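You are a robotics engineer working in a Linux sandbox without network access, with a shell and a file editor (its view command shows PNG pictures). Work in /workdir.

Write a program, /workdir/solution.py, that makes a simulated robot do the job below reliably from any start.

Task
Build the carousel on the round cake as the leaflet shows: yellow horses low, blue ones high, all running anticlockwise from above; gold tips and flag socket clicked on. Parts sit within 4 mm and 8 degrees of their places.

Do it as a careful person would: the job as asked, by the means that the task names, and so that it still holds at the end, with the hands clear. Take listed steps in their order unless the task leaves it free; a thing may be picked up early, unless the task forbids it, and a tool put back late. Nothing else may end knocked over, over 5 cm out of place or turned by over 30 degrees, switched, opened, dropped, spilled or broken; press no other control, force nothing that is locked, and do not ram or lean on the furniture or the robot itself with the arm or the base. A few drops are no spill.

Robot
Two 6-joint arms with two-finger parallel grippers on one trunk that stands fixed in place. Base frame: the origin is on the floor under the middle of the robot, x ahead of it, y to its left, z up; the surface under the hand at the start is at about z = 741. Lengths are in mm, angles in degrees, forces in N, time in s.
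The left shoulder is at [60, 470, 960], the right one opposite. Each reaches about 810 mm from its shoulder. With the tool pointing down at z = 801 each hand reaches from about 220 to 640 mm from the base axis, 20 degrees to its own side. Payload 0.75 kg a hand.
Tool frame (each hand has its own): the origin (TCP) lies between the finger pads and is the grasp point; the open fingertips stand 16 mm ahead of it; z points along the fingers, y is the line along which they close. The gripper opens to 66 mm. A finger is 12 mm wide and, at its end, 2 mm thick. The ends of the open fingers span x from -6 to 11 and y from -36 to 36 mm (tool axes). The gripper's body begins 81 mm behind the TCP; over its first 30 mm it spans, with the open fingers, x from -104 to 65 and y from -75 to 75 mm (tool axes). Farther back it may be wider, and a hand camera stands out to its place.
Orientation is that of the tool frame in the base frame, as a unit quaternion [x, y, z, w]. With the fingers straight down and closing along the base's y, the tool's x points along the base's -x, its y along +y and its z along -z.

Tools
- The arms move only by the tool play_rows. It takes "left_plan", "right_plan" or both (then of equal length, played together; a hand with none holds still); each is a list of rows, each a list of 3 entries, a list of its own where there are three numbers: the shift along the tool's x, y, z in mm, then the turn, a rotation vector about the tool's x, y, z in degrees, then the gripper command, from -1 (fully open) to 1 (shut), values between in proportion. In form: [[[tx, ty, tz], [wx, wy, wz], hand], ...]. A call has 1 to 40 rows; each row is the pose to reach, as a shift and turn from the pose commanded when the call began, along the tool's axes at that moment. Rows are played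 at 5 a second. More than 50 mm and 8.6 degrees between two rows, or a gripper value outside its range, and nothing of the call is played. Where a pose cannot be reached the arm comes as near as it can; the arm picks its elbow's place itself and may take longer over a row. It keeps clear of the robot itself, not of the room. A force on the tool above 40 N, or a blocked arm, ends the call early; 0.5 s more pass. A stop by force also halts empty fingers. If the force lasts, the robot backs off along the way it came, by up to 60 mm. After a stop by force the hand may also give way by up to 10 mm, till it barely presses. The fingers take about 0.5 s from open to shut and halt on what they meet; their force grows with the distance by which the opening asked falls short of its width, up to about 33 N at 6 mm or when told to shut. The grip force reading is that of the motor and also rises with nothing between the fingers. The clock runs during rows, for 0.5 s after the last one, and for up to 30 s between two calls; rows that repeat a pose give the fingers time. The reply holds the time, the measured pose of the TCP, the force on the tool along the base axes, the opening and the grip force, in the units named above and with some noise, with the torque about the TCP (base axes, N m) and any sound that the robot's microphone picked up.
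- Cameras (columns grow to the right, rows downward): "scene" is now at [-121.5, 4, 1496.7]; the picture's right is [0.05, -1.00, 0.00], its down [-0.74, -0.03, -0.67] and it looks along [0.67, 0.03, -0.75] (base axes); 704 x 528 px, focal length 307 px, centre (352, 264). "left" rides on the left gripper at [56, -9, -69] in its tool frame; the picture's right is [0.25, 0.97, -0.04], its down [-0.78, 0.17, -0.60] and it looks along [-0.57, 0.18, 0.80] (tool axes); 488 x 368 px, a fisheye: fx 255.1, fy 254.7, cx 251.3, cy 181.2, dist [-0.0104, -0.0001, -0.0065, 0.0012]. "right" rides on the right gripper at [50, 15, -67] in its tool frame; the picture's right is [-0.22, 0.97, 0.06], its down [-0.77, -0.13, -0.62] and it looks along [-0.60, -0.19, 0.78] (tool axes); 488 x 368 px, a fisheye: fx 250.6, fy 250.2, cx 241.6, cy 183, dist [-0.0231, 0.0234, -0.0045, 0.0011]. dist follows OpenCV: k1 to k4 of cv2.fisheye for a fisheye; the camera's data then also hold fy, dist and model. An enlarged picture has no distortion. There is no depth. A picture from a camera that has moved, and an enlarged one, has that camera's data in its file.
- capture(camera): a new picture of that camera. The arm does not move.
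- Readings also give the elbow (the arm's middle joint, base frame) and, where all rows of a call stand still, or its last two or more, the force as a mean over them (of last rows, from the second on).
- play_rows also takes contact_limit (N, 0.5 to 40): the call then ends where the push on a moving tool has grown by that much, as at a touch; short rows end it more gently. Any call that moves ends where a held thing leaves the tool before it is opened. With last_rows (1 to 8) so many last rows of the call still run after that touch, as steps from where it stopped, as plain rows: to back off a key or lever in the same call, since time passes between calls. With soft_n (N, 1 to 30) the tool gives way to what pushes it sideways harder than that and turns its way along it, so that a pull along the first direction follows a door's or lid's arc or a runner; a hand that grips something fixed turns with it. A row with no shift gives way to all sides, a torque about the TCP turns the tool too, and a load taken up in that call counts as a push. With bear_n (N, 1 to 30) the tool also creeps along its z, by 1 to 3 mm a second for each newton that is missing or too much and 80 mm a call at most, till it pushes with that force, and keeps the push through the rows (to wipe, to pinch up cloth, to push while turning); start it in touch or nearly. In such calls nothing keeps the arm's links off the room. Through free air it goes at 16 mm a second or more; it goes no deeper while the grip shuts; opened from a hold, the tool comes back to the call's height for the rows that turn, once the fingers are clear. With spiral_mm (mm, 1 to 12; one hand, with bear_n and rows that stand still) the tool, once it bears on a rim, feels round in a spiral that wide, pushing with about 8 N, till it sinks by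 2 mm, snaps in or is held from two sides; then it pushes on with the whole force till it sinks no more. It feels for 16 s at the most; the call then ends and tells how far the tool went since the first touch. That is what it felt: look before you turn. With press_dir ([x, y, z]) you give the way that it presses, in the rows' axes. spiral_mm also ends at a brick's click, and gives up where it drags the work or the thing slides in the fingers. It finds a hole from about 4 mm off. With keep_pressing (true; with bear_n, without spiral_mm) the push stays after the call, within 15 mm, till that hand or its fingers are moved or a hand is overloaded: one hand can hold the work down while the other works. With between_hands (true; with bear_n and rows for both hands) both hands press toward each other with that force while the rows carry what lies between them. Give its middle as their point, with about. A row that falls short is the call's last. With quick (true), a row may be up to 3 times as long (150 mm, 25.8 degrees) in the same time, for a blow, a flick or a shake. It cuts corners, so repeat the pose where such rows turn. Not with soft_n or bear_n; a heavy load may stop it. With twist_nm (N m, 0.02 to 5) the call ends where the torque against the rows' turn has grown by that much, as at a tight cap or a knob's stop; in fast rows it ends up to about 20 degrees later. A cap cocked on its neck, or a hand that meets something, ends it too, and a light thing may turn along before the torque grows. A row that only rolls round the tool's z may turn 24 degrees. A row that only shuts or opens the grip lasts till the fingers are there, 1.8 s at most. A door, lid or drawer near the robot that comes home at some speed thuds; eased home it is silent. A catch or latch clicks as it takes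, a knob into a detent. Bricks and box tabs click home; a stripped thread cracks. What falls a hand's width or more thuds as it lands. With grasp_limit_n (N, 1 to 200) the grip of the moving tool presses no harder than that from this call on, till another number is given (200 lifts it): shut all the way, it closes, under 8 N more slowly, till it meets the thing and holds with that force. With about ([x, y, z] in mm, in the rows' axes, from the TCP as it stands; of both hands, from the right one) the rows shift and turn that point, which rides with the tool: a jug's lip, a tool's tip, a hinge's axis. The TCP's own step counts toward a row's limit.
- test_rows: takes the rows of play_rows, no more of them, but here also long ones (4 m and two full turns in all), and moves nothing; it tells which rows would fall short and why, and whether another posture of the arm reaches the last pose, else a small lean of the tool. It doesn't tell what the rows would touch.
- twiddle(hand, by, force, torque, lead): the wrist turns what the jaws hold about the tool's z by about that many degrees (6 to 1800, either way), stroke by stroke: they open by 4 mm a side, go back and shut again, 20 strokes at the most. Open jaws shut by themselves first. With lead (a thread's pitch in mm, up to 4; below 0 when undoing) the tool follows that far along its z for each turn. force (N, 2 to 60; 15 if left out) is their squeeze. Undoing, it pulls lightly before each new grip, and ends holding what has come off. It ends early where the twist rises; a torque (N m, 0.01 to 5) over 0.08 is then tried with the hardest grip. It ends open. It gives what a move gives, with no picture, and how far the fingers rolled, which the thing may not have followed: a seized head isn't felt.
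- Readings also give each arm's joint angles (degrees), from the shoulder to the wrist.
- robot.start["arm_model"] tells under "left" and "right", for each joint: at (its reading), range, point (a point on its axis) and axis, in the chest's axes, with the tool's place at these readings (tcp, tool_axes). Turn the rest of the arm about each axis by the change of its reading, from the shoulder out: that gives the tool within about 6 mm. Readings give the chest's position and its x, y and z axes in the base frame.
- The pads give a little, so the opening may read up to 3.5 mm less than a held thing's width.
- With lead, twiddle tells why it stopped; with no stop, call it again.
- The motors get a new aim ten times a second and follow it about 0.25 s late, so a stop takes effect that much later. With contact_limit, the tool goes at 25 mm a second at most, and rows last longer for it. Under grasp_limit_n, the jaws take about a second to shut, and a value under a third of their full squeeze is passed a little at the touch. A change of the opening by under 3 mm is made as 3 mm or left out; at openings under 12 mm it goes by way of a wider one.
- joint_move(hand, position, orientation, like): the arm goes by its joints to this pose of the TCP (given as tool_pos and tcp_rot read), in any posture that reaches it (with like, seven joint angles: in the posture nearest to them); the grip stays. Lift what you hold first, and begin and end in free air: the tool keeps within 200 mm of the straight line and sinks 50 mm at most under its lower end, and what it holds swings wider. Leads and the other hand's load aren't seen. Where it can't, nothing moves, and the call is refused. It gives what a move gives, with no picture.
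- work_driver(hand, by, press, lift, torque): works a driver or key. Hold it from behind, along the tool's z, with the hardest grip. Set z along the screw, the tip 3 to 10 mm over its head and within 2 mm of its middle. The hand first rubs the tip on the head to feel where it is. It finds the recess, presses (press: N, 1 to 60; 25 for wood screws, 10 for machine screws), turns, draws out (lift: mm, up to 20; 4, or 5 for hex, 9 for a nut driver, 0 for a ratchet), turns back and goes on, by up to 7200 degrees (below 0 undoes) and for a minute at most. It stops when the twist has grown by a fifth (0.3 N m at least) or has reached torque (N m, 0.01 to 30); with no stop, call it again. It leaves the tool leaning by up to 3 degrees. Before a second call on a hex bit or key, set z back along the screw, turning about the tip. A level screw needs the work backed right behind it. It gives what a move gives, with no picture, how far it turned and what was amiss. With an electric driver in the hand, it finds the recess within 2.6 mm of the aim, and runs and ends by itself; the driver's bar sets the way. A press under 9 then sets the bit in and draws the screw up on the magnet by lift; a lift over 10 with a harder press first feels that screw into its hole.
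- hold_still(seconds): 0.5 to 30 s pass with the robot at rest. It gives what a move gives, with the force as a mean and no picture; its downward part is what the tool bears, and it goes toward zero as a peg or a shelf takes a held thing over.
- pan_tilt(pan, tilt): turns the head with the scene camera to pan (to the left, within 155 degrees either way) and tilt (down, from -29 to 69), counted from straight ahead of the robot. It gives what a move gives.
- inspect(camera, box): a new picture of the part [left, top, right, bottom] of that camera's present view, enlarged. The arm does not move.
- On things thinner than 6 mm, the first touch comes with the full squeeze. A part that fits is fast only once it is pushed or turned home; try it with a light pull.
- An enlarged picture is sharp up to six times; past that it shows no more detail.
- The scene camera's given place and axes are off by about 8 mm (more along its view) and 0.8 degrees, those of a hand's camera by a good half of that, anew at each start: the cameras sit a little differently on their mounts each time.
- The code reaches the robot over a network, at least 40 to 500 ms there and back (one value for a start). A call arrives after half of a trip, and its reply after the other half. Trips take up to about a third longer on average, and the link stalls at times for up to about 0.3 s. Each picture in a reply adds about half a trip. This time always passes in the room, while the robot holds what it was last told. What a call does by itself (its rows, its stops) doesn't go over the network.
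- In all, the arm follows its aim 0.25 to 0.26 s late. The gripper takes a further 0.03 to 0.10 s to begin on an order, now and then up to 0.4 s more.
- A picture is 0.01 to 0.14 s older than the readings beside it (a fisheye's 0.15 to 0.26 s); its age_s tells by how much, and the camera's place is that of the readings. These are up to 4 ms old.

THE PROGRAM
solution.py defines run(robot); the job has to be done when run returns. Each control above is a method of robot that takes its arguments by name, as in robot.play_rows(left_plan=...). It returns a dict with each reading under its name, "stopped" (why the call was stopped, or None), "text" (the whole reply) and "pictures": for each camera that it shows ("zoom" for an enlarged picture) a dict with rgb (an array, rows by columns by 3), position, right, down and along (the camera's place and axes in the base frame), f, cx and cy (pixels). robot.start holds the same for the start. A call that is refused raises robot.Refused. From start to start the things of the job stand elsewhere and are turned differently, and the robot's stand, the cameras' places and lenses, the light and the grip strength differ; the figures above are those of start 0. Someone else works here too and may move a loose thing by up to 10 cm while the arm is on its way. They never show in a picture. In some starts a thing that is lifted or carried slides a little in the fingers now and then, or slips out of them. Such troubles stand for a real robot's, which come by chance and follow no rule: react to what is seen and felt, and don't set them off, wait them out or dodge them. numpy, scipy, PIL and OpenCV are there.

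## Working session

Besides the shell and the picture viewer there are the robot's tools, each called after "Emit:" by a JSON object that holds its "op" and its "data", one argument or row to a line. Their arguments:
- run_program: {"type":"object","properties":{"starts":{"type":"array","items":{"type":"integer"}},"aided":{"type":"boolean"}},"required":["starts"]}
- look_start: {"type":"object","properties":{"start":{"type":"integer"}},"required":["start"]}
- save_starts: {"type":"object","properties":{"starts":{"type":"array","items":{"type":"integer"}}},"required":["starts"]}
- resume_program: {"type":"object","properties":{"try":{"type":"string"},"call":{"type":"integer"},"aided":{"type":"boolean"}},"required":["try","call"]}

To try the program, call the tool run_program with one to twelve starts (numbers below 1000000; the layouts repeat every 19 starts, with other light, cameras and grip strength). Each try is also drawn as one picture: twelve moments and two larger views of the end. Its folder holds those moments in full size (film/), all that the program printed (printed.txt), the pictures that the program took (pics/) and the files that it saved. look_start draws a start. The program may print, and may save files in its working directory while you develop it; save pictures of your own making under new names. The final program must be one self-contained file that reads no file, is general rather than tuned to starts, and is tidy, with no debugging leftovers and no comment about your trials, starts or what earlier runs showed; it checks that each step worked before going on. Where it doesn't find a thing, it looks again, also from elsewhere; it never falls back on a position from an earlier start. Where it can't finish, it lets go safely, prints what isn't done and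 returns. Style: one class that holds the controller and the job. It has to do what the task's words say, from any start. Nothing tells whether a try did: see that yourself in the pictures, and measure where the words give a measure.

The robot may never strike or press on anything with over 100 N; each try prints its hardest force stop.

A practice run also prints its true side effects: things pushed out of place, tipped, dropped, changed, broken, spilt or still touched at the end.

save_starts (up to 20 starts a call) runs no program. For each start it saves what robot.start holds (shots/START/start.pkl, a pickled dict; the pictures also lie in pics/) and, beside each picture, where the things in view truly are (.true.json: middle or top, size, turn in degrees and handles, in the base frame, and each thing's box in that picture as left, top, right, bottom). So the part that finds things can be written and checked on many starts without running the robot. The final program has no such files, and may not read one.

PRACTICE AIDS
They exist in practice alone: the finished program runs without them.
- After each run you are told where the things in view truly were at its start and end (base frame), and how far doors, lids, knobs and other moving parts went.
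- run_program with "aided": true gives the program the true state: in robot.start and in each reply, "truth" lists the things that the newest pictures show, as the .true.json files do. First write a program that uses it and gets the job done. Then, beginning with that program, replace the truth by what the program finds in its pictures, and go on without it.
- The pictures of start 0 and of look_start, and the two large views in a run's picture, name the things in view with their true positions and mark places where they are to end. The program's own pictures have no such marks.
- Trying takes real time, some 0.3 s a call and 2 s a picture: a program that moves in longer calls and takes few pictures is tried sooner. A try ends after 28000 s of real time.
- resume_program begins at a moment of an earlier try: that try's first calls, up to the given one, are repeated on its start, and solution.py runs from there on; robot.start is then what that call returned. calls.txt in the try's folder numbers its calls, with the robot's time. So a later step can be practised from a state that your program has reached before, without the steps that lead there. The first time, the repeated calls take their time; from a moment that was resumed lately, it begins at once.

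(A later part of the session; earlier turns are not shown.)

```bash
cd /workdir && cat src/e_room.py src/f_holds.py src/m_ctl.py src/n_travel.py
```

```text
# ---------------------------------------------------------------- free space, as a map of heights

CELL, MAP_CORNER, MAP_SIZE = 1.5, np.array([-60.0, -800.0]), np.array([680, 1070])
MARGINS = (0, 1.5, 3, 4.5, 6, 9, 13.5)


def skin(pieces, spacing):
    """Points spread over the surface of the pieces."""
    found = []
    for piece in pieces:
        if piece.planes is not None:
            for triangle in piece.points[ConvexHull(piece.points).simplices]:
                n = int(1.5 * norm(triangle - triangle[[1, 2, 0]], axis=1).max() / spacing) + 1
                found.append(np.array([(i, j, n - i - j) for i in range(n + 1) for j in range(n + 1 - i)]) / n @ triangle)
    points = np.concatenate([piece.points for piece in pieces] + found)
    return points[np.unique(np.floor(points / spacing), axis=0, return_index=True)[1]]


def cells_of(points):
    return np.clip(np.rint((points[..., :2] - MAP_CORNER) / CELL).astype(int), 0, MAP_SIZE - 1)


def height_map(bodies, ground):
    """The ground's heights with the bodies standing on it."""
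    heights = np.array(np.broadcast_to(ground, MAP_SIZE), np.float32, order="C")
    for body in bodies:
        for piece in body.pieces:
            if piece.planes is None:
                continue
            cells = cells_of(apply(body.T, piece.points))
            window = tuple(slice(low, high + 1) for low, high in zip(cells.min(0), cells.max(0)))
            x, y = (index * CELL + corner for index, corner in zip(np.ogrid[window], MAP_CORNER))
            bottom, top = -np.inf, np.inf
            for a, b, c, d in piece.planes @ inv(body.T):
                if c < 0:
                    bottom = np.maximum(bottom, (a * x + b * y + d) / (1e-6 - c))
                else:
                    top = np.minimum(top, -(a * x + b * y + d) / (1e-6 + c))
            heights[window] = np.maximum(heights[window], np.where(top >= bottom, top, 0))
    return heights


def with_margins(heights):
    """One map for each of the MARGINS, with everything grown by that much."""
    discs = [np.uint8(norm(patch(margin, CELL), axis=2) <= margin + 0.3) for margin in MARGINS]
    return np.dstack([cv2.dilate(heights, disc) + margin for disc, margin in zip(discs, MARGINS)])


def clearance(maps, points):
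    """The widest margin that all the points keep; below zero where they are inside something."""
    i, j = cells_of(points).T
    kept = np.sum(np.all(maps[i, j] < points[:, 2:], 0))
    return MARGINS[kept - 1] if kept else -1.0



# ---------------------------------------------------------------- how the parts are held, and where they go

PAD = shift(2.5, 0, 9)
TILTS = (-30, -15, 0, 15, 25, 32, 38, 44, 50, 56, 64)
HORSE_HOLDS = [(x, z, 12.3, (0, 180)) for x, z in ((0, 22), (-10, 21), (12, 24))]
# Where the pads take a part: x, height, its width there, and the azimuths from which the fingers may come.
HOLDS = {"column": [(0, 108, 27, [0])], "pole": [(0, 112, 5.7, [0]), (0, 128, 5.7, [0])],
         "short spacer": [(0, 11, 16.2, [0])], "tall spacer": [(0, 25, 16.2, [0])],
         "yellow horse": HORSE_HOLDS, "blue horse": HORSE_HOLDS, "canopy": [(0, 37, 26.6, range(0, 360, 10))],
         "tip": [(0, 11, 15.1, [0])], "socket": [(0, 26, 17, [0])], "flag": [(0, 45, 4.5, (0, 180))]}
HOLE_DEPTH, CANOPY_LEVEL, FLAG_DEPTH = 33.4, 91.4, 13.0


def holds_of(kind, scale):
    """All ways to hold a part, each with the tool's pose in the part's frame."""
    return [Record(T=shift(x * scale, 0, z * scale) @ turn("z", azimuth) @ turn("y", 180 - tilt) @ inv(PAD),
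                   width=width * scale, tilt=tilt, cost=0.3 * rank + ((tilt - 40) / 25) ** 2)
            for rank, (x, z, width, azimuths) in enumerate(HOLDS[kind]) for azimuth in azimuths for tilt in TILTS]


def alike_poses(kind, T):
    """The poses in which a part looks the same as in T."""
    return [T @ turn("z", yaw) for yaw in range(0, 360, 180 if kind == "canopy" else 10 if is_round(kind) else 360)]

class Carousel:
    """The controller of both arms, and the job."""

    def __init__(self, robot):
        self.robot = robot
        self.arms = [Record(hand=hand, flaws=np.zeros(len(FLAW_SPREAD)), trim=np.zeros(6), friction=0.9 * FRICTION,
                            bias=np.zeros(6), grip=-1.0, held=None, grasp=None) for hand in HANDS]
        self.lenses = dict(robot.start["pictures"])
        self.balance = dict.fromkeys(self.lenses, 1.0)
        self.scale = 1.02
        self.take_readings(robot.start)
        for arm in self.arms:
            arm.mount = inv(arm.T) @ camera_pose(self.lenses[arm.hand])

    # ------------------------------------------------------------ moving

    def take_readings(self, reply):
        """Notes where the arms are; the joint angles are sharpened with the reading of the tool's pose."""
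        self.reply = reply
        weights = np.repeat([1 / 0.3, 1 / 0.07], 3)
        for arm in self.arms:
            q = np.delete(reply[f"{arm.hand}_joint angles"], 2) * JOINT_SIGN[arm.hand]
            T = pose(Rotation.from_quat(reply[f"{arm.hand}_tcp_rot"]).as_matrix(), reply[f"{arm.hand}_tool_pos"])
            J = jacobian(arm.hand, q) * weights[:, None]
            arm.q = q + np.linalg.solve(J.T @ J + np.eye(6) / 0.035 ** 2, J.T @ (weights * difference(T, tool_pose(arm.hand, q))))
            arm.T = nudged(true_pose(arm.hand, arm.q, arm.flaws), arm.bias)
            arm.opening = reply[f"{arm.hand}_grip_width"]
            if arm.held:
                arm.held.T = arm.T @ arm.grasp

    @staticmethod
    def reading_for(arm, T):
        """The joint readings at which the tool truly has the pose T."""
        q = joints_for(arm.hand, T) - arm.flaws[:6]
        for _ in range(3):
            J = jacobian(arm.hand, q)
            q = q + np.linalg.solve(J.T @ J + 0.002 * np.eye(6), J.T @ difference(T, true_pose(arm.hand, q, arm.flaws)))
        return q

    def play(self, arm, commands, **options):
        """Plays joint commands as rows."""
        for first in range(0, len(commands), 40):
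            batch = commands[first:first + 40]
            back = inv(tool_pose(arm.hand, arm.command))
            steps = [difference(back @ tool_pose(arm.hand, q), np.eye(4)) for q in batch]
            rows = [[step[:3].tolist(), step[3:].tolist(), arm.grip] for step in steps]
            self.take_readings(self.robot.play_rows(**{f"{arm.hand}_plan": rows}, **options))
            arm.command = batch[-1]
            if self.reply["stopped"]:
                arm.command = arm.q - sag(arm.hand, arm.q)
                return False
        return True

    @staticmethod
    def command_for(arm, q, direction):
        """The command that brings the joints to q against their sag and their friction."""
        return q - sag(arm.hand, q) + arm.trim + arm.friction * direction

    def glide(self, arm, postures, pace=1.0):
        """Runs through the postures without stopping."""
        commands, q = [arm.command], arm.q
        for goal in postures:
            last, command = commands[-1], self.command_for(arm, goal, np.clip((goal - q) / 0.1, -1, 1))
            lengths = [abs(jacobian(arm.hand, c) @ (command - last)).reshape(2, 3) for c in np.linspace(last, command, 5)]
            count = int((norm(lengths, axis=2) / [36, 6.5]).max() / pace) + 1
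            commands.extend(np.linspace(last, command, count + 1)[1:])
            q = goal
        return self.play(arm, commands[1:] + 2 * commands[-1:])

    def step(self, arm, T, learn=True, stride=6.0):
        """A straight move to the pose T. What is left over teaches the controller the joints' sag and friction."""
        way = difference(T, arm.T)
        count = max(2, int(max(norm(way[:3]) / stride, norm(way[3:]) / 3)) + 1)
        postures = [arm.q] + [self.reading_for(arm, nudged(nudged(arm.T, way * k / count), -arm.bias)) for k in range(1, count + 1)]
        commands = []
        for k, q in enumerate(postures[1:]):
            direction = np.clip((q - postures[max(k - 5, 0)]) / [0.05, 0.08, 0.14, 0.14, 0.14, 0.2], -1, 1)
            commands.append(self.command_for(arm, q, direction))
        done = self.play(arm, commands + 2 * commands[-1:])
        if done and learn:
            short = np.clip(postures[-1] - arm.q, -0.5, 0.5)
            arm.trim = np.clip(arm.trim + 0.2 * short, -0.6, 0.6)
            arm.friction = np.clip(arm.friction + 0.08 * short * direction, 0.5 * FRICTION, 1.5 * FRICTION)
        return done

    def park(self, arm):
        T = tool_pose(arm.hand, PARKED)
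        self.take_readings(self.robot.joint_move(
            hand=arm.hand, position=T[:3, 3].tolist(), orientation=Rotation.from_matrix(T[:3, :3]).as_quat().tolist(),
            like=np.insert(PARKED * JOINT_SIGN[arm.hand], 2, 0).tolist()))
        arm.command = PARKED

    def open_to(self, arm, opening, **options):
        arm.grip = float(np.clip(1 - opening / 33, -1, 1))
        self.play(arm, [arm.command] * 4, **options)

    # ------------------------------------------------------------ cameras

    def camera(self, arm):
        return arm.T @ arm.mount if arm else self.scene_camera

    def shoot(self, arm, points, border):
        """An enlarged view of the points and so many mm around them, by an arm's camera or (None) the head's."""
        name, T = arm.hand if arm else "scene", self.camera(arm)
        lens = self.lenses[name]
        X = apply(inv(T), np.reshape(points, (-1, 3)))
        off_axis = np.arctan2(norm(X[:, :2], axis=1), X[:, 2])
        X, off_axis = X[off_axis < 1], off_axis[off_axis < 1]
        if len(X) == 0:
            return None
        pixels = [lens["cx"], lens["cy"]] + lens["f"] * unit(X[:, :2]) * (off_axis if arm else np.tan(off_axis))[:, None]
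        pad = lens["f"] * border / norm(X, axis=1, keepdims=True)
        size, aspect = np.array(lens["rgb"].shape[1::-1]), np.array([1, 1] if arm else [4 / 3, 1])
        low, high = np.clip([(pixels - pad).min(0), (pixels + pad).max(0)], 0, size)
        half = aspect * np.clip(((high - low) / aspect).max(), size[0] / aspect[0] / 6, size[1] - 2) / 2
        middle = np.clip((low + high) / 2, half + 0.5, size - half - 0.5)
        picture = self.robot.inspect(camera=name, box=np.r_[middle - half, middle + half].tolist())["pictures"]["zoom"]
        return make_view(picture, T, self.balance[name])

    def observe(self, eyes, bodies, freedoms, points, border):
        """Fits the bodies to new pictures of the points, and learns from them where the hands are.

        Gives the quality of each body's outline in each picture."""
        views = [self.shoot(eye, points, border) for eye in eyes]
        hands = [self.hand_body(arm) for arm in self.arms]
        freedoms = freedoms + [freedom([view], view.T, 0.8, 0) for eye, view in zip(eyes, views) if view and not eye]
        for arm, hand in zip(self.arms, hands):
            riders = [arm.held] + [view for eye, view in zip(eyes, views) if eye is arm]
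            freedoms.append(freedom([hand, *filter(None, riders)], arm.T, 1.0, 0.25))
        pairs = [(view, body) for body in bodies for view in views if view]
        traces, _ = fit_outlines(pairs, freedoms, [self.cake, *self.boards, *self.pegs, *self.parts, *hands])
        for arm, hand in zip(self.arms, hands):
            arm.T, arm.bias = hand.T, difference(hand.T, true_pose(arm.hand, arm.q, arm.flaws))
            if arm.held:
                arm.grasp = inv(arm.T) @ arm.held.T
        qualities = iter(trace.quality for trace in traces)
        return np.array([[next(qualities) if view else 0.0 for view in views] for _ in bodies])

    @staticmethod
    def looking(arm, target, azimuth, dip, distance, roll=0):
        """The tool pose from which the hand's camera sees the target clear of the fingers."""
        along = circle(np.cos(np.radians(dip)), -np.sin(np.radians(dip)), azimuth)
        axes = frame(along, -UP) @ turn("z", roll) @ frame([-0.35, 0, 0.94], [1, 0, 0]).T
        return shift(*target - distance * along) @ axes @ shift(*-arm.mount[:3, 3])

    # ------------------------------------------------------------ calibration

    def search_cake(self):
        """Tries the greenest spots on the table until one shows the cake's holes."""
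        wide = make_view(self.robot.capture(camera="scene")["pictures"]["scene"], self.scene_camera)
        places = patch(330, 6) + [520, 0, 812]
        green = -band_mean(sample(wide.tones[..., 0], project(wide, places)), -6, 95, 6)
        peaks = green == ndimage.maximum_filter(green, 21)
        for place in places[peaks][np.argsort(-green[peaks])][:4]:
            for border in (150, 190):
                sight = sight_cake(self.shoot(None, place - 10 * UP, border), shift(*place), self.scale)
                if sight:
                    return sight
        return None

    def set_balance(self, name, sight):
        """White balance from the mint of the cake's top."""
        top = apply(sight.cake, circle(np.array([[30], [45], [78]]), 0.0, np.arange(0, 360, 6)))
        tones = np.median(sample(sight.view.tones, project(sight.view, top)), (0, 1))
        self.balance[name] = self.balance[name] * np.exp([-0.26 - tones[0], 0, -0.02 - tones[1]])

    def find_fingers(self, arm):
        """Fits the camera's place on the hand to the outline of the fingers."""
        given, pairs = arm.mount, []
        for opening in (40, 12, 66):
            self.open_to(arm, opening)
            view = self.shoot(arm, apply(arm.T, [(2, -opening / 2, 8), (2, opening / 2, 8)]), 16 if pairs else 24)
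            view.T = arm.mount
            pairs.append((view, Record(T=np.eye(4), pieces=finger_shape(arm.opening))))
            free = freedom([view for view, _ in pairs], arm.mount, 4 if len(pairs) == 1 else 1, 0.15)
            traces, _ = fit_outlines(pairs, [free], [])
            arm.mount = view.T
        if np.mean([trace.quality for trace in traces]) > 0.6:
            return True
        arm.mount = given
        return False

    def solve_calibration(self, sights):
        """Finds the cake's pose and size, the head camera's pose and the arms' flaws that explain all sights."""
        count = len(FLAW_SPREAD)
        spread = np.r_[50, 50, 50, 10, 0.025, 6, 6, 6, 0.6, 0.6, 0.6, FLAW_SPREAD, FLAW_SPREAD]
        rough = shift(*sights[0].cake[:3, 3]) @ turn("z", bearing(sights[0].cake[:, 0]))

        def unpack(x):
            x = x * spread
            return (nudged(rough, np.r_[x[:3], 0, 0, x[3]]), 1.02 + x[4], nudged(sights[0].view.T, x[5:11]),
                    dict(zip(HANDS, x[11:].reshape(2, count))))

        def misfit(sight, state, play=0):
            cake, scale, head, flaws = state
            arm = sight.arm
            T = true_pose(arm.hand, sight.q + play, flaws[arm.hand]) @ arm.mount if arm else head
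            return (project(sight.view, apply(cake, sight.points * scale), T) - sight.pixels).ravel()

        def misfits(x):
            state = unpack(x)
            return np.concatenate([W @ misfit(sight, state) for W, sight in zip(whiteners, sights)] + [x])

        first, whiteners = unpack(np.zeros(len(spread))), []
        for sight in sights:
            J = np.array([misfit(sight, first, play) - misfit(sight, first) for play in np.diag(JOINT_PLAY)])
            whiteners.append(inv(np.linalg.cholesky(J.T @ J + 0.13 ** 2 * np.eye(J.shape[1]))))
        self.cake.T, self.scale, self.scene_camera, flaws = unpack(
            least_squares(misfits, np.zeros(len(spread)), loss="soft_l1", f_scale=3, ftol=1e-4).x)
        for arm in self.arms:
            arm.flaws = flaws[arm.hand]
        self.take_readings(self.reply)

    def calibrate(self):
        """Looks at the cake with the head and, from many postures, with each hand."""
        for arm in self.arms:
            self.park(arm)
        for pan, tilt in ((0, 50), (6, 46), (-6, 54)):
            self.robot.pan_tilt(pan=pan, tilt=tilt)
            self.scene_camera = camera_pose(self.robot.capture(camera="scene")["pictures"]["scene"])
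            sights = [self.search_cake()]
            if sights[0]:
                break
        else:
            raise RuntimeError("the cake was not found")
        sights[0].arm = None
        self.set_balance("scene", sights[0])
        self.cake = Record(T=shift(*sights[0].cake[:3, 3]) @ turn("z", bearing(sights[0].cake[:, 0])))
        middle = self.cake.T[:3, 3]
        for arm, side in zip(self.arms, (-1, 1)):
            fingers_found, before = False, len(sights)
            for swing, dip, distance, roll in CALIBRATION_VIEWS:
                T = self.looking(arm, middle, bearing(middle - SHOULDER[arm.hand]) + side * swing, dip, distance, side * roll)
                q = joints_for(arm.hand, T)
                if joint_room(q) < 0:
                    continue
                self.glide(arm, [q])
                fingers_found = fingers_found or self.find_fingers(arm)
                sight = sight_cake(self.shoot(arm, middle - 20 * UP, 145), self.cake.T, self.scale)
                if sight:
                    sight.arm, sight.q = arm, arm.q
                    sights.append(sight)
            if not fingers_found or len(sights) < before + 4:
                raise RuntimeError(f"the {arm.hand} camera could not be calibrated")
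            self.set_balance(arm.hand, sights[before])
            self.glide(arm, [PARKED])
        self.solve_calibration(sights)

    # ------------------------------------------------------------ travelling

    def hand_body(self, arm):
        return Record(T=arm.T, pieces=finger_shape(arm.opening) + arm.palm)

    def finger_points(self, opening):
        one = self.finger_skin + [0, opening / 2, 0]
        return np.r_[one, one * [1, -1, 1]]

    def other(self, arm):
        return self.arms[arm is self.arms[0]]

    def space(self, without=(), for_fingers=False):
        """The maps of free space, leaving out what is held and the given parts. Fingers may come close to the ground."""
        left_out = [*without, *(arm.held for arm in self.arms)]
        things = [thing for thing in self.parts + self.pegs if not any(thing is other for other in left_out)]
        if for_fingers:
            return np.maximum(with_margins(height_map(things, 0)), self.ground[..., None])
        return with_margins(height_map(things, self.ground))

    def arm_points(self, arm, q):
        _, elbow, wrist, _ = links(arm.hand, q)
        return np.r_[apply(true_pose(arm.hand, q, arm.flaws), np.r_[arm.palm_skin[::12], self.finger_points(66)[::12]]),
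                     np.linspace(elbow[:3, 3], wrist[:3, 3], 10)]

    def arms_apart(self, arm, q, other_q):
        return cdist(self.arm_points(arm, q), self.arm_points(self.other(arm), other_q)).min() > 45

    def route(self, arm, goal):
        """Postures that lead to the goal: up as far as needed, across, and down."""
        maps = self.space()
        points = np.r_[arm.palm_skin, self.finger_points(arm.opening)]
        if arm.held:
            points = np.r_[points, apply(arm.grasp, self.skins[arm.held.kind])]

        def room(q):
            return clearance(maps, apply(true_pose(arm.hand, q, arm.flaws), points))

        def ladder(q):
            rungs, T = [q], tool_pose(arm.hand, q)
            for height in range(20, 300, 20):
                rung = np.clip(joints_for(arm.hand, shift(z=height) @ T), np.minimum(JOINT_LOW, q), np.maximum(JOINT_HIGH, q))
                if abs(rung - rungs[-1]).max() > 30 or room(rung) < min(room(q), 6):
                    break
                rungs.append(rung)
            return rungs

        up, down = ladder(arm.q), ladder(goal)
        choices = sorted(product(range(len(up)), range(len(down))), key=sum)
        for margin, by_way_of in product((13.5, 9), ([], [PARKED])):
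            for i, j in choices:
                corners = [up[i], *by_way_of, down[j]]
                way = np.concatenate([np.linspace(a, b, int(max(abs(b - a) / [1.2, 1.2, 1.5, 4, 4, 6])) + 2)
                                      for a, b in zip(corners, corners[1:])])
                if (all(room(q) >= margin for q in [*corners, *way[::6], *way])
                        and all(self.arms_apart(arm, q, self.other(arm).q) for q in way[3::3])):
                    return up[1:i + 1] + by_way_of + down[j::-1]
        return None

    def travel(self, arm, goal):
        arm.bias = np.zeros(6)
        way = self.route(arm, goal)
        if way is None and abs(self.other(arm).q - PARKED).max() > 5 and not self.other(arm).held:
            self.glide(self.other(arm), self.route(self.other(arm), PARKED) or [])
            way = self.route(arm, goal)
        return way is not None and self.glide(arm, way) and abs(arm.q - goal).max() < 4

    def build_models(self):
        self.shapes = {kind: resized(pieces, self.scale) for kind, pieces in SHAPES.items()}
        self.skins = {kind: skin(pieces, 4) for kind, pieces in self.shapes.items()}
        self.middles = {kind: (points.min(0) + points.max(0)) / 2 for kind, points in self.skins.items()}
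        self.holds = {kind: holds_of(kind, self.scale) for kind in KIT}
        self.finger_skin = skin(finger_shape(0)[1:], 5)
        for arm in self.arms:
            arm.palm = palm_shape(arm.mount)
            arm.palm_skin = skin(arm.palm, 8)
        self.cake.pieces = resized(CAKE_SHAPE, self.scale)
        self.table = self.cake.T[2, 3] - CAKE_HEIGHT * self.scale
        self.parts = []
```

```bash
cd /workdir && cat src/o_survey.py src/p_plan.py src/q_work.py src/z_run.py
```

```text
    # ------------------------------------------------------------ finding the loose parts

    def new_part(self, kind, T, mouth=None):
        """A loose part; mouth is that of the hole which it stands in."""
        return Record(kind=kind, pieces=self.shapes[kind], T=T, mouth=mouth, seated=False)

    def middle(self, part):
        return apply(part.T, self.middles[part.kind])

    def looseness(self, part):
        """How a loose part may be off: it leans in its hole, or it is shifted on its floor."""
        upright = abs(part.T[2, 2]) > 0.9
        yaw = 1 if part.kind == "canopy" else 0 if upright and is_round(part.kind) else 15 if part.kind == "flag" else 5
        if part.mouth is not None:
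            return freedom([part], part.mouth, (1.2, 1.2, 0.4), (2.5, 2.5, yaw))
        return freedom([part], shift(*self.middle(part)), (1.5, 1.5, 0.2), (0, 0, yaw))

    def floor_at(self, place):
        return self.floor[tuple(cells_of(place))]

    def find_boards(self):
        """Finds the two wooden boards and enters them, with their pegs, in the map of the ground."""
        level = self.table + BOARD_HEIGHT * self.scale
        wide = make_view(self.robot.capture(camera="scene")["pictures"]["scene"], self.scene_camera, self.balance["scene"])
        self.boards, self.pegs = [], []
        for side, peg_places in zip((1, -1), BOARD_PEGS):
            places = patch(400, 4) + [470, self.cake.T[1, 3] + 320 * side, level]
            tones = sample(wide.tones, project(wide, places))
            wood = np.maximum(share_of("wood", tones), share_of("pink", tones))
            guesses = []
            for yaw in range(-48, 50, 3):
                beyond = (abs(apply(turn("z", -yaw), patch(210, 4))[..., :2]) - BOARD_SHAPE[0].points[:, :2].max(0) * self.scale).max(2)
                response = cv2.filter2D(wood, -1, np.float32(beyond < 0) * 2 - (beyond < 20))[45:-45, 45:-45]
                guesses.append((response.max(), yaw, places[45:-45, 45:-45].reshape(-1, 3)[response.argmax()]))
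            _, yaw, place = max(guesses, key=lambda guess: guess[0])
            board = Record(T=shift(*place) @ turn("z", yaw), pieces=resized(BOARD_SHAPE, self.scale))
            view = self.shoot(None, apply(board.T, board.pieces[0].points), 30)
            traces, _ = fit_outlines([(view, board)], [freedom([board], board.T, (8, 8, 0.1), (0, 0, 2.5))], [self.cake])
            if traces[0].quality < 0.4:
                raise RuntimeError("a board with parts was not found")
            self.boards.append(board)
            self.pegs += [Record(T=board.T @ shift(x * self.scale, y * self.scale), pieces=[lathe("wood", (2.3, 0), (2.3, height))])
                          for x, y, height in peg_places]
        self.floor = height_map(self.boards, self.table)
        self.ground = height_map([Record(T=np.eye(4), pieces=STAND_SHAPE), self.cake], self.floor)

    def holes(self):
        """For every hole in the boards, the kind of part that it is for and the pose of its mouth."""
        return [(kind, board.T @ shift(x * self.scale, y * self.scale))
                for board, holes in zip(self.boards, BOARD_HOLES) for kind, x, y in holes]

    def rests(self, kind, lying):
        """The ways in which a part may rest on a floor at height zero."""
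        if lying:
            turns = [turn("z", yaw) @ turn("x", side) for yaw in range(0, 360, 4 if kind in ("pole", "column") else 12)
                     for side in ((90,) if is_round(kind) else (90, -90))]
        else:
            turns = [turn("z", yaw) for yaw in range(0, 1 if is_round(kind) else 360, 10)]
        return [shift(z=-apply(T, self.skins[kind])[:, 2].min()) @ T for T in turns]

    def turn_canopy(self, view, canopy):
        """Turns the canopy's model so that its four holes lie on the dark spots."""
        holes = apply(canopy.T, circle(POLE_CIRCLE, CANOPY_DISC, np.arange(360).reshape(4, 90)) * self.scale)
        brightness = np.median(sample(view.tones[..., 2], project(view, holes)), 0)
        canopy.T = canopy.T @ turn("z", wrapped(np.argmin(ndimage.uniform_filter1d(brightness, 7, mode="wrap")), 90))

    def spot_in_hole(self, view, kind, mouth):
        best = None
        for yaw in range(0, 1 if is_round(kind) else 360, 45):
            part = self.new_part(kind, mouth @ shift(z=-BOARD_HOLE_DEPTH * self.scale) @ turn("z", yaw), mouth)
            part.quality = fit_outlines([(view, part)], [self.looseness(part)], self.boards + self.parts)[0][0].quality
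            if part.quality > (best.quality if best else 0.55):
                best = part
        return best

    def guesses(self, view, kind, lying):
        """Rough poses for a kind of part, one for each blot of its colour that no known thing explains."""
        colour = next((piece.colour for piece in self.shapes[kind] if piece.colour in HUES), "pink")
        share = np.float32(np.max([share_of(c, view.tones) for c in {colour, NEIGHBOUR_HUES.get(colour, colour)}], 0))
        if HUES[colour][0] < -45:
            wood = np.minimum(cv2.medianBlur(np.uint8(share * 255), 101) / np.float32(255), 0.55)
            share = np.clip((share - wood) / (1 - wood), 0, 1)
        for known in self.parts:
            share *= 1 - cv2.dilate(silhouette(view, known, lambda piece: 1), np.ones((3, 3), np.uint8))
        _, _, stats, centres = cv2.connectedComponentsWithStats(np.uint8(cv2.blur(share, (5, 5)) > 0.4))
        for (*_, width, height, area), centre in sorted(zip(stats[1:], centres[1:]), key=lambda blot: -blot[0][4])[:8]:
            if area < 40:
                break
            floor = self.floor_at(on_level(view, centre, self.boards[0].T[2, 3] + 10))
            options = []
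            for rest in self.rests(kind, lying):
                offset = apply(rest, self.middles[kind])
                part = self.new_part(kind, shift(*on_level(view, centre, floor + offset[2]) - offset) @ rest)
                part.likeness, moved = best_overlay(view, share, part, colour, int(max(width, height) / 2) + 4)
                part.T = shift(*on_level(view, centre + moved, floor + offset[2]) - offset) @ rest
                options.append(part)
            part = max(options, key=lambda option: option.likeness)
            if part.likeness > 0.4:
                if kind in LOOKALIKES:
                    hue = np.median(bearing(view.tones[silhouette(view, part, lambda piece: 1) > 0].T))
                    part.likeness -= 0.06 * np.clip((HUES[colour][0] - hue) * (1 if colour == "orange" else -1), 0, 15)
                yield part

    def spot(self, views, kind, lying, wanted):
        """Enters the best guesses whose outlines are borne out, as many as are wanted."""
        guesses = [(part, view) for view in views for part in self.guesses(view, kind, lying)]
        for part, view in sorted(guesses, key=lambda guess: -guess[0].likeness)[:wanted + 3]:
            for _ in range(1 + (kind == "canopy")):
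                if kind == "canopy":
                    self.turn_canopy(view, part)
                part.quality = fit_outlines([(view, part)], [self.looseness(part)], [self.cake, *self.parts])[0][0].quality
            if wanted and part.quality > 0.55 and all(norm(self.middle(part) - self.middle(known)) > 8 for known in self.parts):
                self.parts.append(part)
                wanted -= 1

    def survey(self):
        """Finds all loose parts anew: on the boards, and those still missing all over the table, also lying down."""
        self.parts = [part for part in self.parts if part.seated or any(part is arm.held for arm in self.arms)]

        def missing(kind):
            return KIT[kind] - sum(part.kind == kind for part in self.parts)

        def search(views, lying):
            for kind in KIT:
                if missing(kind) and kind not in (("canopy",) if lying else ("pole", "column", "flag")):
                    self.spot(views, kind, lying, missing(kind))

        views = [self.shoot(None, apply(board.T, np.r_[board.pieces[0].points, [(110, 0, 130)]]), 20) for board in self.boards]
        for kind, mouth in self.holes():
            part = missing(kind) and self.spot_in_hole(views[kind != "pole"], kind, mouth)
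            if part:
                self.parts.append(part)
        search(views, False)

    # ------------------------------------------------------------ planning

    def height(self, kind):
        return 2 * self.middles[kind][2]

    def list_seats(self):
        """The places of all parts in the leaflet's order; each rests on or in the guide."""
        def seat(kind, guide, T, z, entry):
            return Record(kind=kind, guide=guide, T=T @ shift(z=z), entry=entry - z, part=None)

        def hole(T, *pieces):
            return Record(part=Record(T=T, pieces=resized(pieces, self.scale)))

        centre = self.cake.T
        spots = [centre @ turn("z", 90 * k) @ shift(POLE_CIRCLE * self.scale) @ turn("z", 90) for k in range(4)]
        spots.sort(key=lambda T: -norm(T[:3, 3] - SHOULDER["left"]))
        pole_top = self.height("pole") - HOLE_DEPTH * self.scale
        pin_top = self.height("column") - HOLE_DEPTH * self.scale
        level = CANOPY_LEVEL * self.scale
        column = seat("column", hole(centre, bore(7.95, 0)), centre, -HOLE_DEPTH * self.scale, 0)
        poles = [seat("pole", hole(T, bore(3.15, 0), bore(5.8, 0, "white")), T, -HOLE_DEPTH * self.scale, 0) for T in spots]
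        spacers = [seat("tall spacer" if k in (0, 3) else "short spacer", poles[k], spots[k], 0, pole_top) for k in range(4)]
        horses = [seat("blue horse" if k in (0, 3) else "yellow horse", poles[k], spots[k], self.height(spacers[k].kind), pole_top)
                  for k in (1, 2, 0, 3)]
        to_blue = pose(spots[0][:3, :3], centre[:3, 3]) @ turn("z", -90)
        canopy = seat("canopy", column, to_blue, level, pin_top)
        tips = [seat("tip", pole, T, level + CANOPY_DISC * self.scale, pole_top) for pole, T in zip(poles, spots)]
        socket = seat("socket", column, centre, level + self.height("canopy"), pin_top)
        top = level + self.height("canopy") + self.height("socket")
        self.seats = [column, *poles, *spacers, *horses, canopy, *tips, socket, seat("flag", socket, to_blue, top - FLAG_DEPTH * self.scale, top)]

    def ease(self, arm, T, hold, site):
        """The cost of having the open hand at the pose T: the less room, the more."""
        room = joint_room(joints_for(arm.hand, T))
        if room < 0:
            return np.inf
        palm = clearance(site.palm_maps, apply(T, arm.palm_skin))
        if palm < 4.5:
            return np.inf
        fingers = clearance(site.finger_maps, apply(T, np.r_[self.finger_points(hold.width), self.finger_points(hold.width + 10)]))
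        if fingers < 1.5 or joint_room(joints_for(arm.hand, shift(z=site.rise) @ T)) < 0:
            return np.inf
        return 5 / fingers + 12 / palm + 10 / (room + 3)

    def site(self, poses, rise, touched, absent=(), drops=(0,)):
        """A place where a hand takes or leaves a part, in any of the poses, coming down from so far above."""
        return Record(poses=poses, rise=rise, drops=drops, palm_maps=self.space(absent), finger_maps=self.space([*touched, *absent], True))

    def site_of_part(self, part):
        return self.site(alike_poses(part.kind, part.T), 40, [part])

    def site_of_seat(self, seat, part):
        poses = alike_poses(seat.kind, seat.T) + [seat.T @ turn("z", 180)] * (seat.kind == "flag")
        threaded = seat.kind.split()[-1] in ("spacer", "horse")
        return self.site(poses, seat.entry + 15, [seat.guide.part], [part], np.arange(0, seat.entry - 12, 6) if threaded else (0,))

    def best_reach(self, arm, hold, site):
        """The cheapest of a site's poses for this hold: its cost, the pose, and how far above it the hand has to stop."""
        best = Record(cost=np.inf)
        for T in site.poses:
            if self.ease(arm, shift(z=site.drops[-1]) @ T @ hold.T, hold, site) < best.cost:
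                for drop in site.drops:
                    if drop / 10 > best.cost:
                        break
                    cost = self.ease(arm, shift(z=drop) @ T @ hold.T, hold, site) + drop / 10
                    if cost < best.cost:
                        best = Record(cost=cost, T=T, drop=drop)
        return best

    def reaches(self, kind, site):
        """For each arm and each hold, the best way to reach a part at the site."""
        return [self.best_reach(arm, hold, site) for arm in self.arms for hold in self.holds[kind]]

    def best_move(self, kind, takes, leaves):
        """The cheapest arm and hold that serve both ends of a move."""
        moves = [Record(arm=arm, hold=hold, take=take, leave=leave, cost=hold.cost + take.cost + leave.cost)
                 for (arm, hold), take, leave in zip(product(self.arms, self.holds[kind]), takes, leaves)]
        return min(moves, key=lambda move: move.cost)

    def lookout(self, arm, target, radius, tool_poses=()):
        """The posture from which a hand sees round the target best, past the other hand at these poses."""
        worker, maps = self.other(arm), self.space()
        worker_postures = [joints_for(worker.hand, T) for T in tool_poses]
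        blockers = [part for part in self.parts if part is not worker.held and norm((part.T[:3, 3] - target)[:2]) > 12]
        blockers += [Record(T=T, pieces=self.hand_body(worker).pieces) for T in tool_poses[:1]]
        points = target + np.concatenate([circle(radius, z, range(0, 360, 60)) for z in (-4, 2, 8)])
        options = []
        for swing, dip, distance in product(range(-60, 61, 15), (14, 24, 34, 44), (160, 200, 250, 310)):
            azimuth = bearing(target - SHOULDER[arm.hand]) + swing
            T = self.looking(arm, target, azimuth, dip, distance)
            q = joints_for(arm.hand, T)
            if joint_room(q) > 2:
                cost = abs(swing) / 150 + abs(dip - 24) / 40 + distance / 150
                cost += sum(4 * np.cos(np.radians(azimuth - bearing(target - (W @ worker.mount)[:3, 3]))) ** 4 for W in tool_poses[:1])
                options.append(Record(cost=cost, T=T, q=q))
        best = Record(cost=np.inf, q=None)
        for option in sorted(options, key=lambda option: option.cost):
            if (option.cost < best.cost and clearance(maps, apply(option.T, np.r_[arm.palm_skin, self.finger_points(66)])) > 10
                    and all(self.arms_apart(arm, option.q, q) for q in worker_postures)):
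                option.cost += 8 * hidden((option.T @ arm.mount)[:3, 3], points, blockers).mean()
                best = min(best, option, key=lambda choice: choice.cost)
        return best.q

    # ------------------------------------------------------------ taking and fitting a part

    def settle(self, arm, T, tolerance=1.2):
        for _ in range(4):
            self.step(arm, T)
            if norm(difference(T, arm.T)[:3] * [1, 1, 0.8]) < tolerance:
                break

    def in_hand(self, arm, slack=1.0):
        """How the held part may be off between the pads."""
        return freedom([arm.held], arm.T @ PAD, np.array([1.2, 0.4, 1.2]) * slack, np.array([1.2, 2.5, 1.2]) * slack)

    def look_at_part(self, arm, part):
        points = apply(part.T, self.skins[part.kind])
        return self.observe([arm], [part], [self.looseness(part)], points, 8)[0, 0] > 0.5

    def take(self, part, move):
        """Picks the part up and sees how it sits in the hand."""
        arm, hold = move.arm, move.hold
        part.T = move.take.T
        if not self.travel(arm, self.reading_for(arm, shift(z=40) @ part.T @ hold.T)) or not self.look_at_part(arm, part):
            return False
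        self.open_to(arm, hold.width + 10)
        self.step(arm, shift(z=25) @ part.T @ hold.T)
        self.step(arm, shift(z=6) @ part.T @ hold.T)
        if not self.look_at_part(arm, part):
            return False
        self.settle(arm, part.T @ hold.T)
        self.open_to(arm, 0)
        arm.held, arm.grasp = part, inv(arm.T) @ part.T
        arm.grasp[1, 3] -= (arm.grasp @ hold.T @ PAD)[1, 3]
        self.step(arm, shift(z=40) @ arm.T, learn=False)
        return self.observe([arm], [part], [self.in_hand(arm)], apply(part.T, self.skins[part.kind]), 8)[0, 0] > 0.5

    def mouth(self, seat):
        """The point where the part first meets its guide."""
        guide = seat.guide.part
        return apply(guide.T, UP * max(piece.points[:, 2].max() for piece in guide.pieces))

    def look_at_joint(self, arm, seat, eyes):
        """Measures the held part and its guide. Gives the part's foot as seen from the guide's mouth."""
        part, guide = arm.held, seat.guide.part
        lean = 1.0 if seat.entry > 50 or seat.kind == "tip" else 0.2
        sway = freedom([guide], shift(*guide.T[:2, 3], self.cake.T[2, 3]), 0.4, (lean, lean, 0))
        points = np.r_[[self.mouth(seat) - 10 * UP], apply(part.T, self.skins[part.kind][self.skins[part.kind][:, 2] < 55])]
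        self.qualities = self.observe(eyes, [part, guide], [self.in_hand(arm), sway], points, 10)
        return part.T[:3, 3] - self.mouth(seat)

    def carry_to(self, arm, T, **options):
        return self.step(arm, T @ inv(arm.grasp), **options)

def run(robot):
    Carousel(robot).build()
```

```bash
cd /workdir && cat dev/trial.py dev/dbg.py dev/x8.py dev/mk.sh dev/w.py dev/sf.py dev/t9.py
```

```text
def trial(c,seat,over=-1):
    t0=time.process_time()
    best=None; leaves=c.reaches(seat.kind,c.site_of_seat(seat,None))
    for p in c.parts:
        if p.kind==seat.kind and not p.seated:
            m=c.best_move(p.kind,c.reaches(p.kind,c.site_of_part(p)),leaves)
            if best is None or m.cost<best[0].cost: best=(m,p)
    m,p=best; arm=m.arm; eye=c.other(arm)
    print('==',seat.kind,arm.hand,'cost %.1f'%m.cost,'tilt',m.hold.tilt,'drop',getattr(m.leave,'drop',None),'cpu %.1f'%(time.process_time()-t0),c.robot.n)
    if m.cost==np.inf: return
    c.open_to(arm,50)
    ok=c.take(p,m); print(' take',ok,arm.opening,difference(arm.grasp@m.hold.T@PAD,PAD))
    up=pose(m.leave.T[:3,:3]); at=lambda g:shift(*c.mouth(seat)+g*UP)@up
    q=c.lookout(eye,c.mouth(seat),8,[T@inv(arm.grasp) for T in(at(4),at(30),shift(z=m.leave.drop)@m.leave.T)])
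    r1=c.travel(arm,c.reading_for(arm,at(16)@inv(arm.grasp))); c.open_to(eye,66); r2=c.travel(eye,q)
    eyes=[arm,eye]+[None]*(seat.kind in('pole','column'))
    for i in range(6):
        e=c.look_at_joint(arm,seat,eyes); print('  al',c.robot.n,e,lean(p.T),c.qualities.ravel())
        if norm(e[:2])<.8 and e[2]<7: break
        c.carry_to(arm,at(4))
    c.carry_to(arm,at(-7),learn=False,stride=3)
    e=c.look_at_joint(arm,seat,eyes); print('  in',c.robot.n,e,lean(p.T),c.qualities.ravel())
    goal=shift(z=m.leave.drop-over)@m.leave.T
    c.carry_to(arm,goal,learn=False,stride=4); print('  lag',p.T[:3,3]-goal[:3,3],c.reply[arm.hand+'_contact_force'])
    arm.held=None; p.seated=True; seat.part=p; p.T=m.leave.T
    c.open_to(arm,m.hold.width+10); c.step(arm,shift(z=max(seat.entry-m.leave.drop,30)+10)@arm.T,stride=10)
    ql=c.observe([arm,eye],[p],[freedom([p],shift(*p.T[:2,3],max(p.T[2,3],c.cake.T[2,3])),(.6,.6,2.5),(1.5,1.5,0 if is_round(p.kind) else 8))],apply(p.T,c.skins[p.kind]),10)
    print('  end',c.robot.n,difference(p.T,m.leave.T),ql.ravel(),truth(c,p.kind.split()[-1],mid(c,p)))

# ======== development wrapper
import pickle, time, traceback
np.set_printoptions(precision=2,suppress=True,linewidth=200)
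LOG=[]
def keep(tag,**k): LOG.append((tag,k))
def thing(r,name): return [t for t in r['truth'] if name in t['name']]
class Spy:
    def __init__(s,robot): s.r=robot; s.start=robot.start; s.Refused=robot.Refused; s.n=0; s.last=None; Spy.me=s
    def __getattr__(s,name):
        def f(**k):
            s.n+=1; r=getattr(s.r,name)(**k)
            if r.get('pictures'): s.last=r
            for ln in r['text'].splitlines():
                if any(w in ln.lower() for w in('sound','click','thud','heard')): print('  SOUND',s.n,ln[:150])
            if r.get('stopped'): print('  STOP',s.n,r['stopped'])
            return r
        return f
def run(robot):
    try:
        if robot.start['t']>1: c=Carousel.__new__(Carousel); c.robot=Spy(robot)
        else: c=Carousel(Spy(robot))
        experiment(c)
    except Exception: traceback.print_exc(file=__import__('sys').stdout)
    finally: pickle.dump(LOG,open('log.pkl','wb'))
_mv=make_view
def make_view(picture,T,balance=1.0):
    v=_mv(picture,T,balance); v.raw=dict(rgb=picture['rgb'],f=picture['f'],cx=picture['cx'],cy=picture['cy']); v.balance=balance; return v
def pv(v): return (v.raw,v.T.copy(),v.balance)

_fo=fit_outlines
def fit_outlines(pairs,freedoms,others,**k):
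    if not getattr(Spy,'log',0): return _fo(pairs,freedoms,others,**k)
    vs={id(v):v for v,_ in pairs}; st=[(v,v.rgb,v.tones) for v in vs.values()]
    for v in vs.values(): v.rgb=v.tones=None
    keep('fit',n=Spy.me.n,blob=pickle.dumps((pairs,freedoms,others,k)))
    for v,a,b in st: v.rgb,v.tones=a,b
    return _fo(pairs,freedoms,others,**k)
def checkpoint(c,tag):
    pickle.dump({k:v for k,v in c.__dict__.items() if k!='robot'},open(f'state_{c.robot.n}.pkl','wb')); print('CHECKPOINT',tag,c.robot.n,c.reply['t'])
def restore(c,run,n):
    c.__dict__.update(pickle.load(open(f'/workdir/runs/{run}/state_{n}.pkl','rb'))); c.robot.n=n; q=[a.T for a in c.arms]; c.take_readings(c.robot.start); print('replay differs',[norm(a.T[:3,3]-T[:3,3]).round(2) for a,T in zip(c.arms,q)])
def truth(c,name,near):
    t=thing(c.robot.last,name); t=t and min(t,key=lambda t:norm(np.array(t['centre'])-near)); return t and (t['centre'],t['tilt'],t['yaw'],t['foot_top_z'])
def mid(c,p): return apply(p.T,(c.skins[p.kind].min(0)+c.skins[p.kind].max(0))/2)
def lean(T): return np.degrees(T[:2,2])

_pl=Carousel.play
def _play(c,arm,commands,**o):
    q0,c0=arm.q,arm.command; r=_pl(c,arm,commands,**o)
    keep('play',n=c.robot.n,h=arm.hand,q0=q0,c0=c0,cmd=np.array(commands),q=arm.q,trim=arm.trim,fr=arm.friction,held=arm.held and arm.held.kind,by=traceback.extract_stack()[-2].name,F=c.reply[arm.hand+'_contact_force'],M=c.reply[arm.hand+'_ft_torque'],w=arm.opening,text=c.reply['text']); return r
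Carousel.play=_play
def refresh(c):
    parts=c.parts; c.build_models(); c.parts=parts; old=c.seats; c.list_seats()
    for a,b in zip(old,c.seats): b.part=a.part
    for p in parts: p.pieces=c.shapes[p.kind]
def experiment(c):
    K=np.radians([43,265,227,78,37,10.4])
    for a in c.arms: c.park(a)
    for arm,P,az,tilt in [(c.arms[0],(350,-60,748),-60,45),(c.arms[0],(350,-40,748),-20,42),(c.arms[1],(350,70,748),35,45)]:
        T=shift(*P)@turn('z',az)@turn('y',180-tilt); c.open_to(arm,0)
        c.glide(arm,[joints_for(arm.hand,shift(z=260)@T),joints_for(arm.hand,shift(z=150)@T),joints_for(arm.hand,shift(z=40)@T)]); c.step(arm,shift(z=-14)@T,learn=False)
        q0=arm.q; c0=q0-sag(arm.hand,q0); J=jacobian(arm.hand,q0)
        for F in [(0,0,5),(0,0,10),(0,0,15),(0,0,20),(0,0,25),(6,0,20),(0,6,20),(-6,0,20),(0,-6,20),(0,0,20),(0,0,10),(0,0,5)]:
            cmd=c0+np.degrees(J[:3].T@(np.array(F)*[1,1,-1]))/1000/K
            if not c.play(arm,[(cmd+arm.command)/2]+[cmd]*3): break
            if F[:2]==(0,0) and F[2] in(10,20,25): print(F[2],np.array(c.reply[arm.hand+'_mean force']),np.array(c.reply[arm.hand+'_ft_torque']),J@(arm.q-q0))
        c.glide(arm,[joints_for(arm.hand,shift(z=z)@T) for z in(40,150,260)]+[PARKED])
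#!/bin/sh
cd /workdir; cat src/[a-y]_*.py dev/dbg.py dev/$1.py > solution.py; python -m py_compile solution.py
import os; os.environ["OMP_NUM_THREADS"]=os.environ["OPENBLAS_NUM_THREADS"]="1"
import sys,glob,pickle,cv2,time
from PIL import Image
_s=''.join(open(f).read() for f in sorted(glob.glob('/workdir/src/[a-y]_*.py'))); open('/workdir/tmp/all.py','w').write(_s); exec(compile(_s,'/workdir/tmp/all.py','exec'))
if os.path.exists('/workdir/tmp/a.png') and not os.environ.get('KEEP'):
    try: os.remove('/workdir/tmp/a.png')
    except OSError: pass
np.set_printoptions(precision=2,suppress=True,linewidth=200)
def load(run): return pickle.load(open(sorted(glob.glob(f'/workdir/runs/{run}/log.pkl'))[-1],'rb'))
def old(s): return load(('009' if s<29 else '010')+f'_start{s}')
def pic(r): return list(r['pictures'].values())[0]
def thing(r,name): return [t for t in r['truth'] if name in t['name']]
def grid(ims,out='/workdir/tmp/a.png',cols=3,scale=1.0):
    ims=[Image.fromarray(np.uint8(np.clip(i,0,255))).convert('RGB') for i in ims]
    w=max(i.width for i in ims);h=max(i.height for i in ims)
    M=Image.new('RGB',(w*cols,h*((len(ims)+cols-1)//cols)))
    for k,i in enumerate(ims): M.paste(i,((k%cols)*w,(k//cols)*h))
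    if scale!=1: M=M.resize((int(M.width*scale),int(M.height*scale)),Image.LANCZOS)
    M.save(out)
def qread(r,h):
    q=np.delete(r[h+'_joint angles'],2)*JOINT_SIGN[h]
    T=pose(Rotation.from_quat(r[h+'_tcp_rot']).as_matrix(),r[h+'_tool_pos'])
    W=np.array([1/.3]*3+[1/.07]*3); J=jacobian(h,q)*W[:,None]
    return q+np.linalg.solve(J.T@J+np.eye(6)/.035**2,J.T@(W*difference(T,tool_pose(h,q))))
def draw(view,traces,k=1,gain=None):
    im=view.rgb*(gain or 150/np.percentile(view.rgb,80)); im=cv2.resize(np.uint8(np.clip(im,0,255)),None,fx=k,fy=k,interpolation=cv2.INTER_CUBIC)
    for t in traces:
        if t.view is not view or not len(t.points): continue
        px=project(view,apply(t.body.T,t.points))
        for p,w in zip(px,getattr(t,'weights',np.zeros(len(px)))): cv2.circle(im,tuple(np.int32(((p+.5)*k-.5)*8)),6,(0,255,0) if w>.5 else (255,0,0),-1,cv2.LINE_AA,3)
    return im
def sdist(view,T,pieces,px,Tc=None):
    ds=[]
    for p in pieces:
        c=project(view,apply(T,p.points),Tc); l=cv2.convexHull(c.astype(np.float32),returnPoints=False)[:,0]
        n=unit((c[np.roll(l,-1)]-c[l])[:,::-1]*[1,-1]); ds.append((px@n.T-np.sum(n*c[l],1)).max(1))
    return np.min(ds,0)
def edge_px(t):
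    px=project(t.view,apply(t.body.T,t.points)); return (px-misfit_of(t)[:,None]*t.normals)[t.weights>.5]
def plot(series,w=1400,h=170,tick=.5):
    im=np.full((h,w,3),255,np.uint8); lo=min(np.min(s) for s in series); hi=max(np.max(s) for s in series)+1e-6
    Y=lambda v:h-5-(np.array(v)-lo)/(hi-lo)*(h-10)
    for g in np.arange(np.ceil(lo/tick)*tick,hi,tick): im[int(Y(g))]=215; cv2.putText(im,f'{g:.1f}',(0,int(Y(g))),0,.35,(0,0,0))
    for s,c in zip(series,[(0,0,0),(0,0,255),(255,90,90),(0,160,0)]):
        P=np.int32(np.c_[np.linspace(30,w-5,len(s)),Y(s)]); cv2.polylines(im,[P],False,c,1,cv2.LINE_AA)
        for p in P: cv2.circle(im,tuple(p),2,c,-1)
    im[-1]=0; return im
def rect(v,T,xs,zs,k,facing=True,y=0,tick=5,gain=None):
    if facing:
        e=apply(inv(T),v.T[:3,3]); T=T@turn('z',bearing(e)+90)
    X,Z=np.meshgrid(np.arange(xs[0],xs[1],1/k),np.arange(zs[1],zs[0],-1/k))
    im=sample(v.rgb,project(v,apply(T,np.dstack([X,0*X+y,Z])))); im=np.uint8(np.clip(im*(gain or 170/np.percentile(im,85)),0,255)); o=im.copy()
    for g in range(-200,200,tick):
        u=int(round((g-xs[0])*k)); w=int(round((zs[1]-g)*k))
        if 0<=u<im.shape[1]: o[::3,u]=(0,255,255); cv2.putText(o,str(g),(u+1,10),0,.35,(0,0,255))
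        if 0<=w<im.shape[0]: o[w,::3]=(0,255,255); cv2.putText(o,str(g),(0,w-1),0,.35,(0,0,255))
    return o
def refit(k):
    pairs,fr,ot,kw=pickle.loads(k['blob']); vs=list({id(v):v for v,_ in pairs}.values())
    for v in vs: n=make_view(v.raw,v.T,v.balance); v.rgb,v.tones=n.rgb,n.tones
    return vs,pairs,fr,ot,kw
def upright(v,im): return np.rot90(im,2) if v.T[2,1]>0 else im
# show fits: sf.py run from to [scale]
from w import *
ims=[]; sel=eval(sys.argv[2])
for t,k in load(sys.argv[1]):
    if t=='fit' and k['n'] in sel:
        vs,pairs,fr,ot,kw=refit(k); tr=fit_outlines(pairs,fr,ot,**kw)[0]; print(k['n'],[(getattr(t.body,'kind','?'),t.count,round(float(t.quality),2)) for t in tr])
        for v in vs:
            im=np.ascontiguousarray(upright(v,draw(v,tr))); im=cv2.resize(im,(488,488*im.shape[0]//im.shape[1])); cv2.putText(im,str(k['n']),(5,20),0,.7,(255,0,255),2); ims.append(im)
grid(ims,cols=int(sys.argv[4]) if len(sys.argv)>4 else 4,scale=float(sys.argv[3]) if len(sys.argv)>3 else .6)
from t4 import *
def offline(s):
    cake,sc,S,st=D[s]; L=old(s); T=truecam(s)
    class Rb:
        start=L[0][1]
        def capture(self,camera): return L[1][1]
    c=Carousel(Rb()); c.scene_camera=T; c.scale=sc; c.cake=Record(T=shift(z=-2)@cake); c.build_models()
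    c.set_balance('scene',Record(view=make_view(pic(L[2][1]),T),cake=c.cake.T))
    c.V={t:make_view(pic(r),T,c.balance['scene']) for t,r,k in L if t in 'LR'}
    c.shoot=lambda arm,p,b: c.V['L' if np.mean(np.reshape(p,(-1,3))[:,1])>0 else 'R']
    return c,st
if __name__=='__main__':
  ims=[]
  for s in eval(sys.argv[1]):
    c,st=offline(s); t0=time.time(); c.find_boards(); c.survey()
    o=[]
    for k in KIT:
        P=[p for p in c.parts if p.kind==k]; tt=[t for t in st['truth'] if k.split()[-1] in t['name'].split()[-1]]; e=[]
        for p in P:
            m=apply(p.T,(c.skins[k].min(0)+c.skins[k].max(0))/2); d=min([norm(m-t['centre']) for t in tt]) if tt and k!='tip' else 0
            e.append('%d/%d%s'%(getattr(p,'likeness',0)*100,p.quality*100,'!%.0f'%d if d>2.5 else ''))
        o.append(k[:4]+('?' if len(P)<KIT[k] else '')+' '+' '.join(e[-2:] if k=='pole' else e))
    print(s,'%.0fs'%(time.time()-t0),' '.join(o))
    for v in c.V.values(): ims.append(draw(v,[trace_outline(v,p,c.parts,[],False) for p in c.parts+c.boards]))
  if len(ims)<=6: grid(ims,cols=2 if len(ims)<5 else 3,scale=.9)
```

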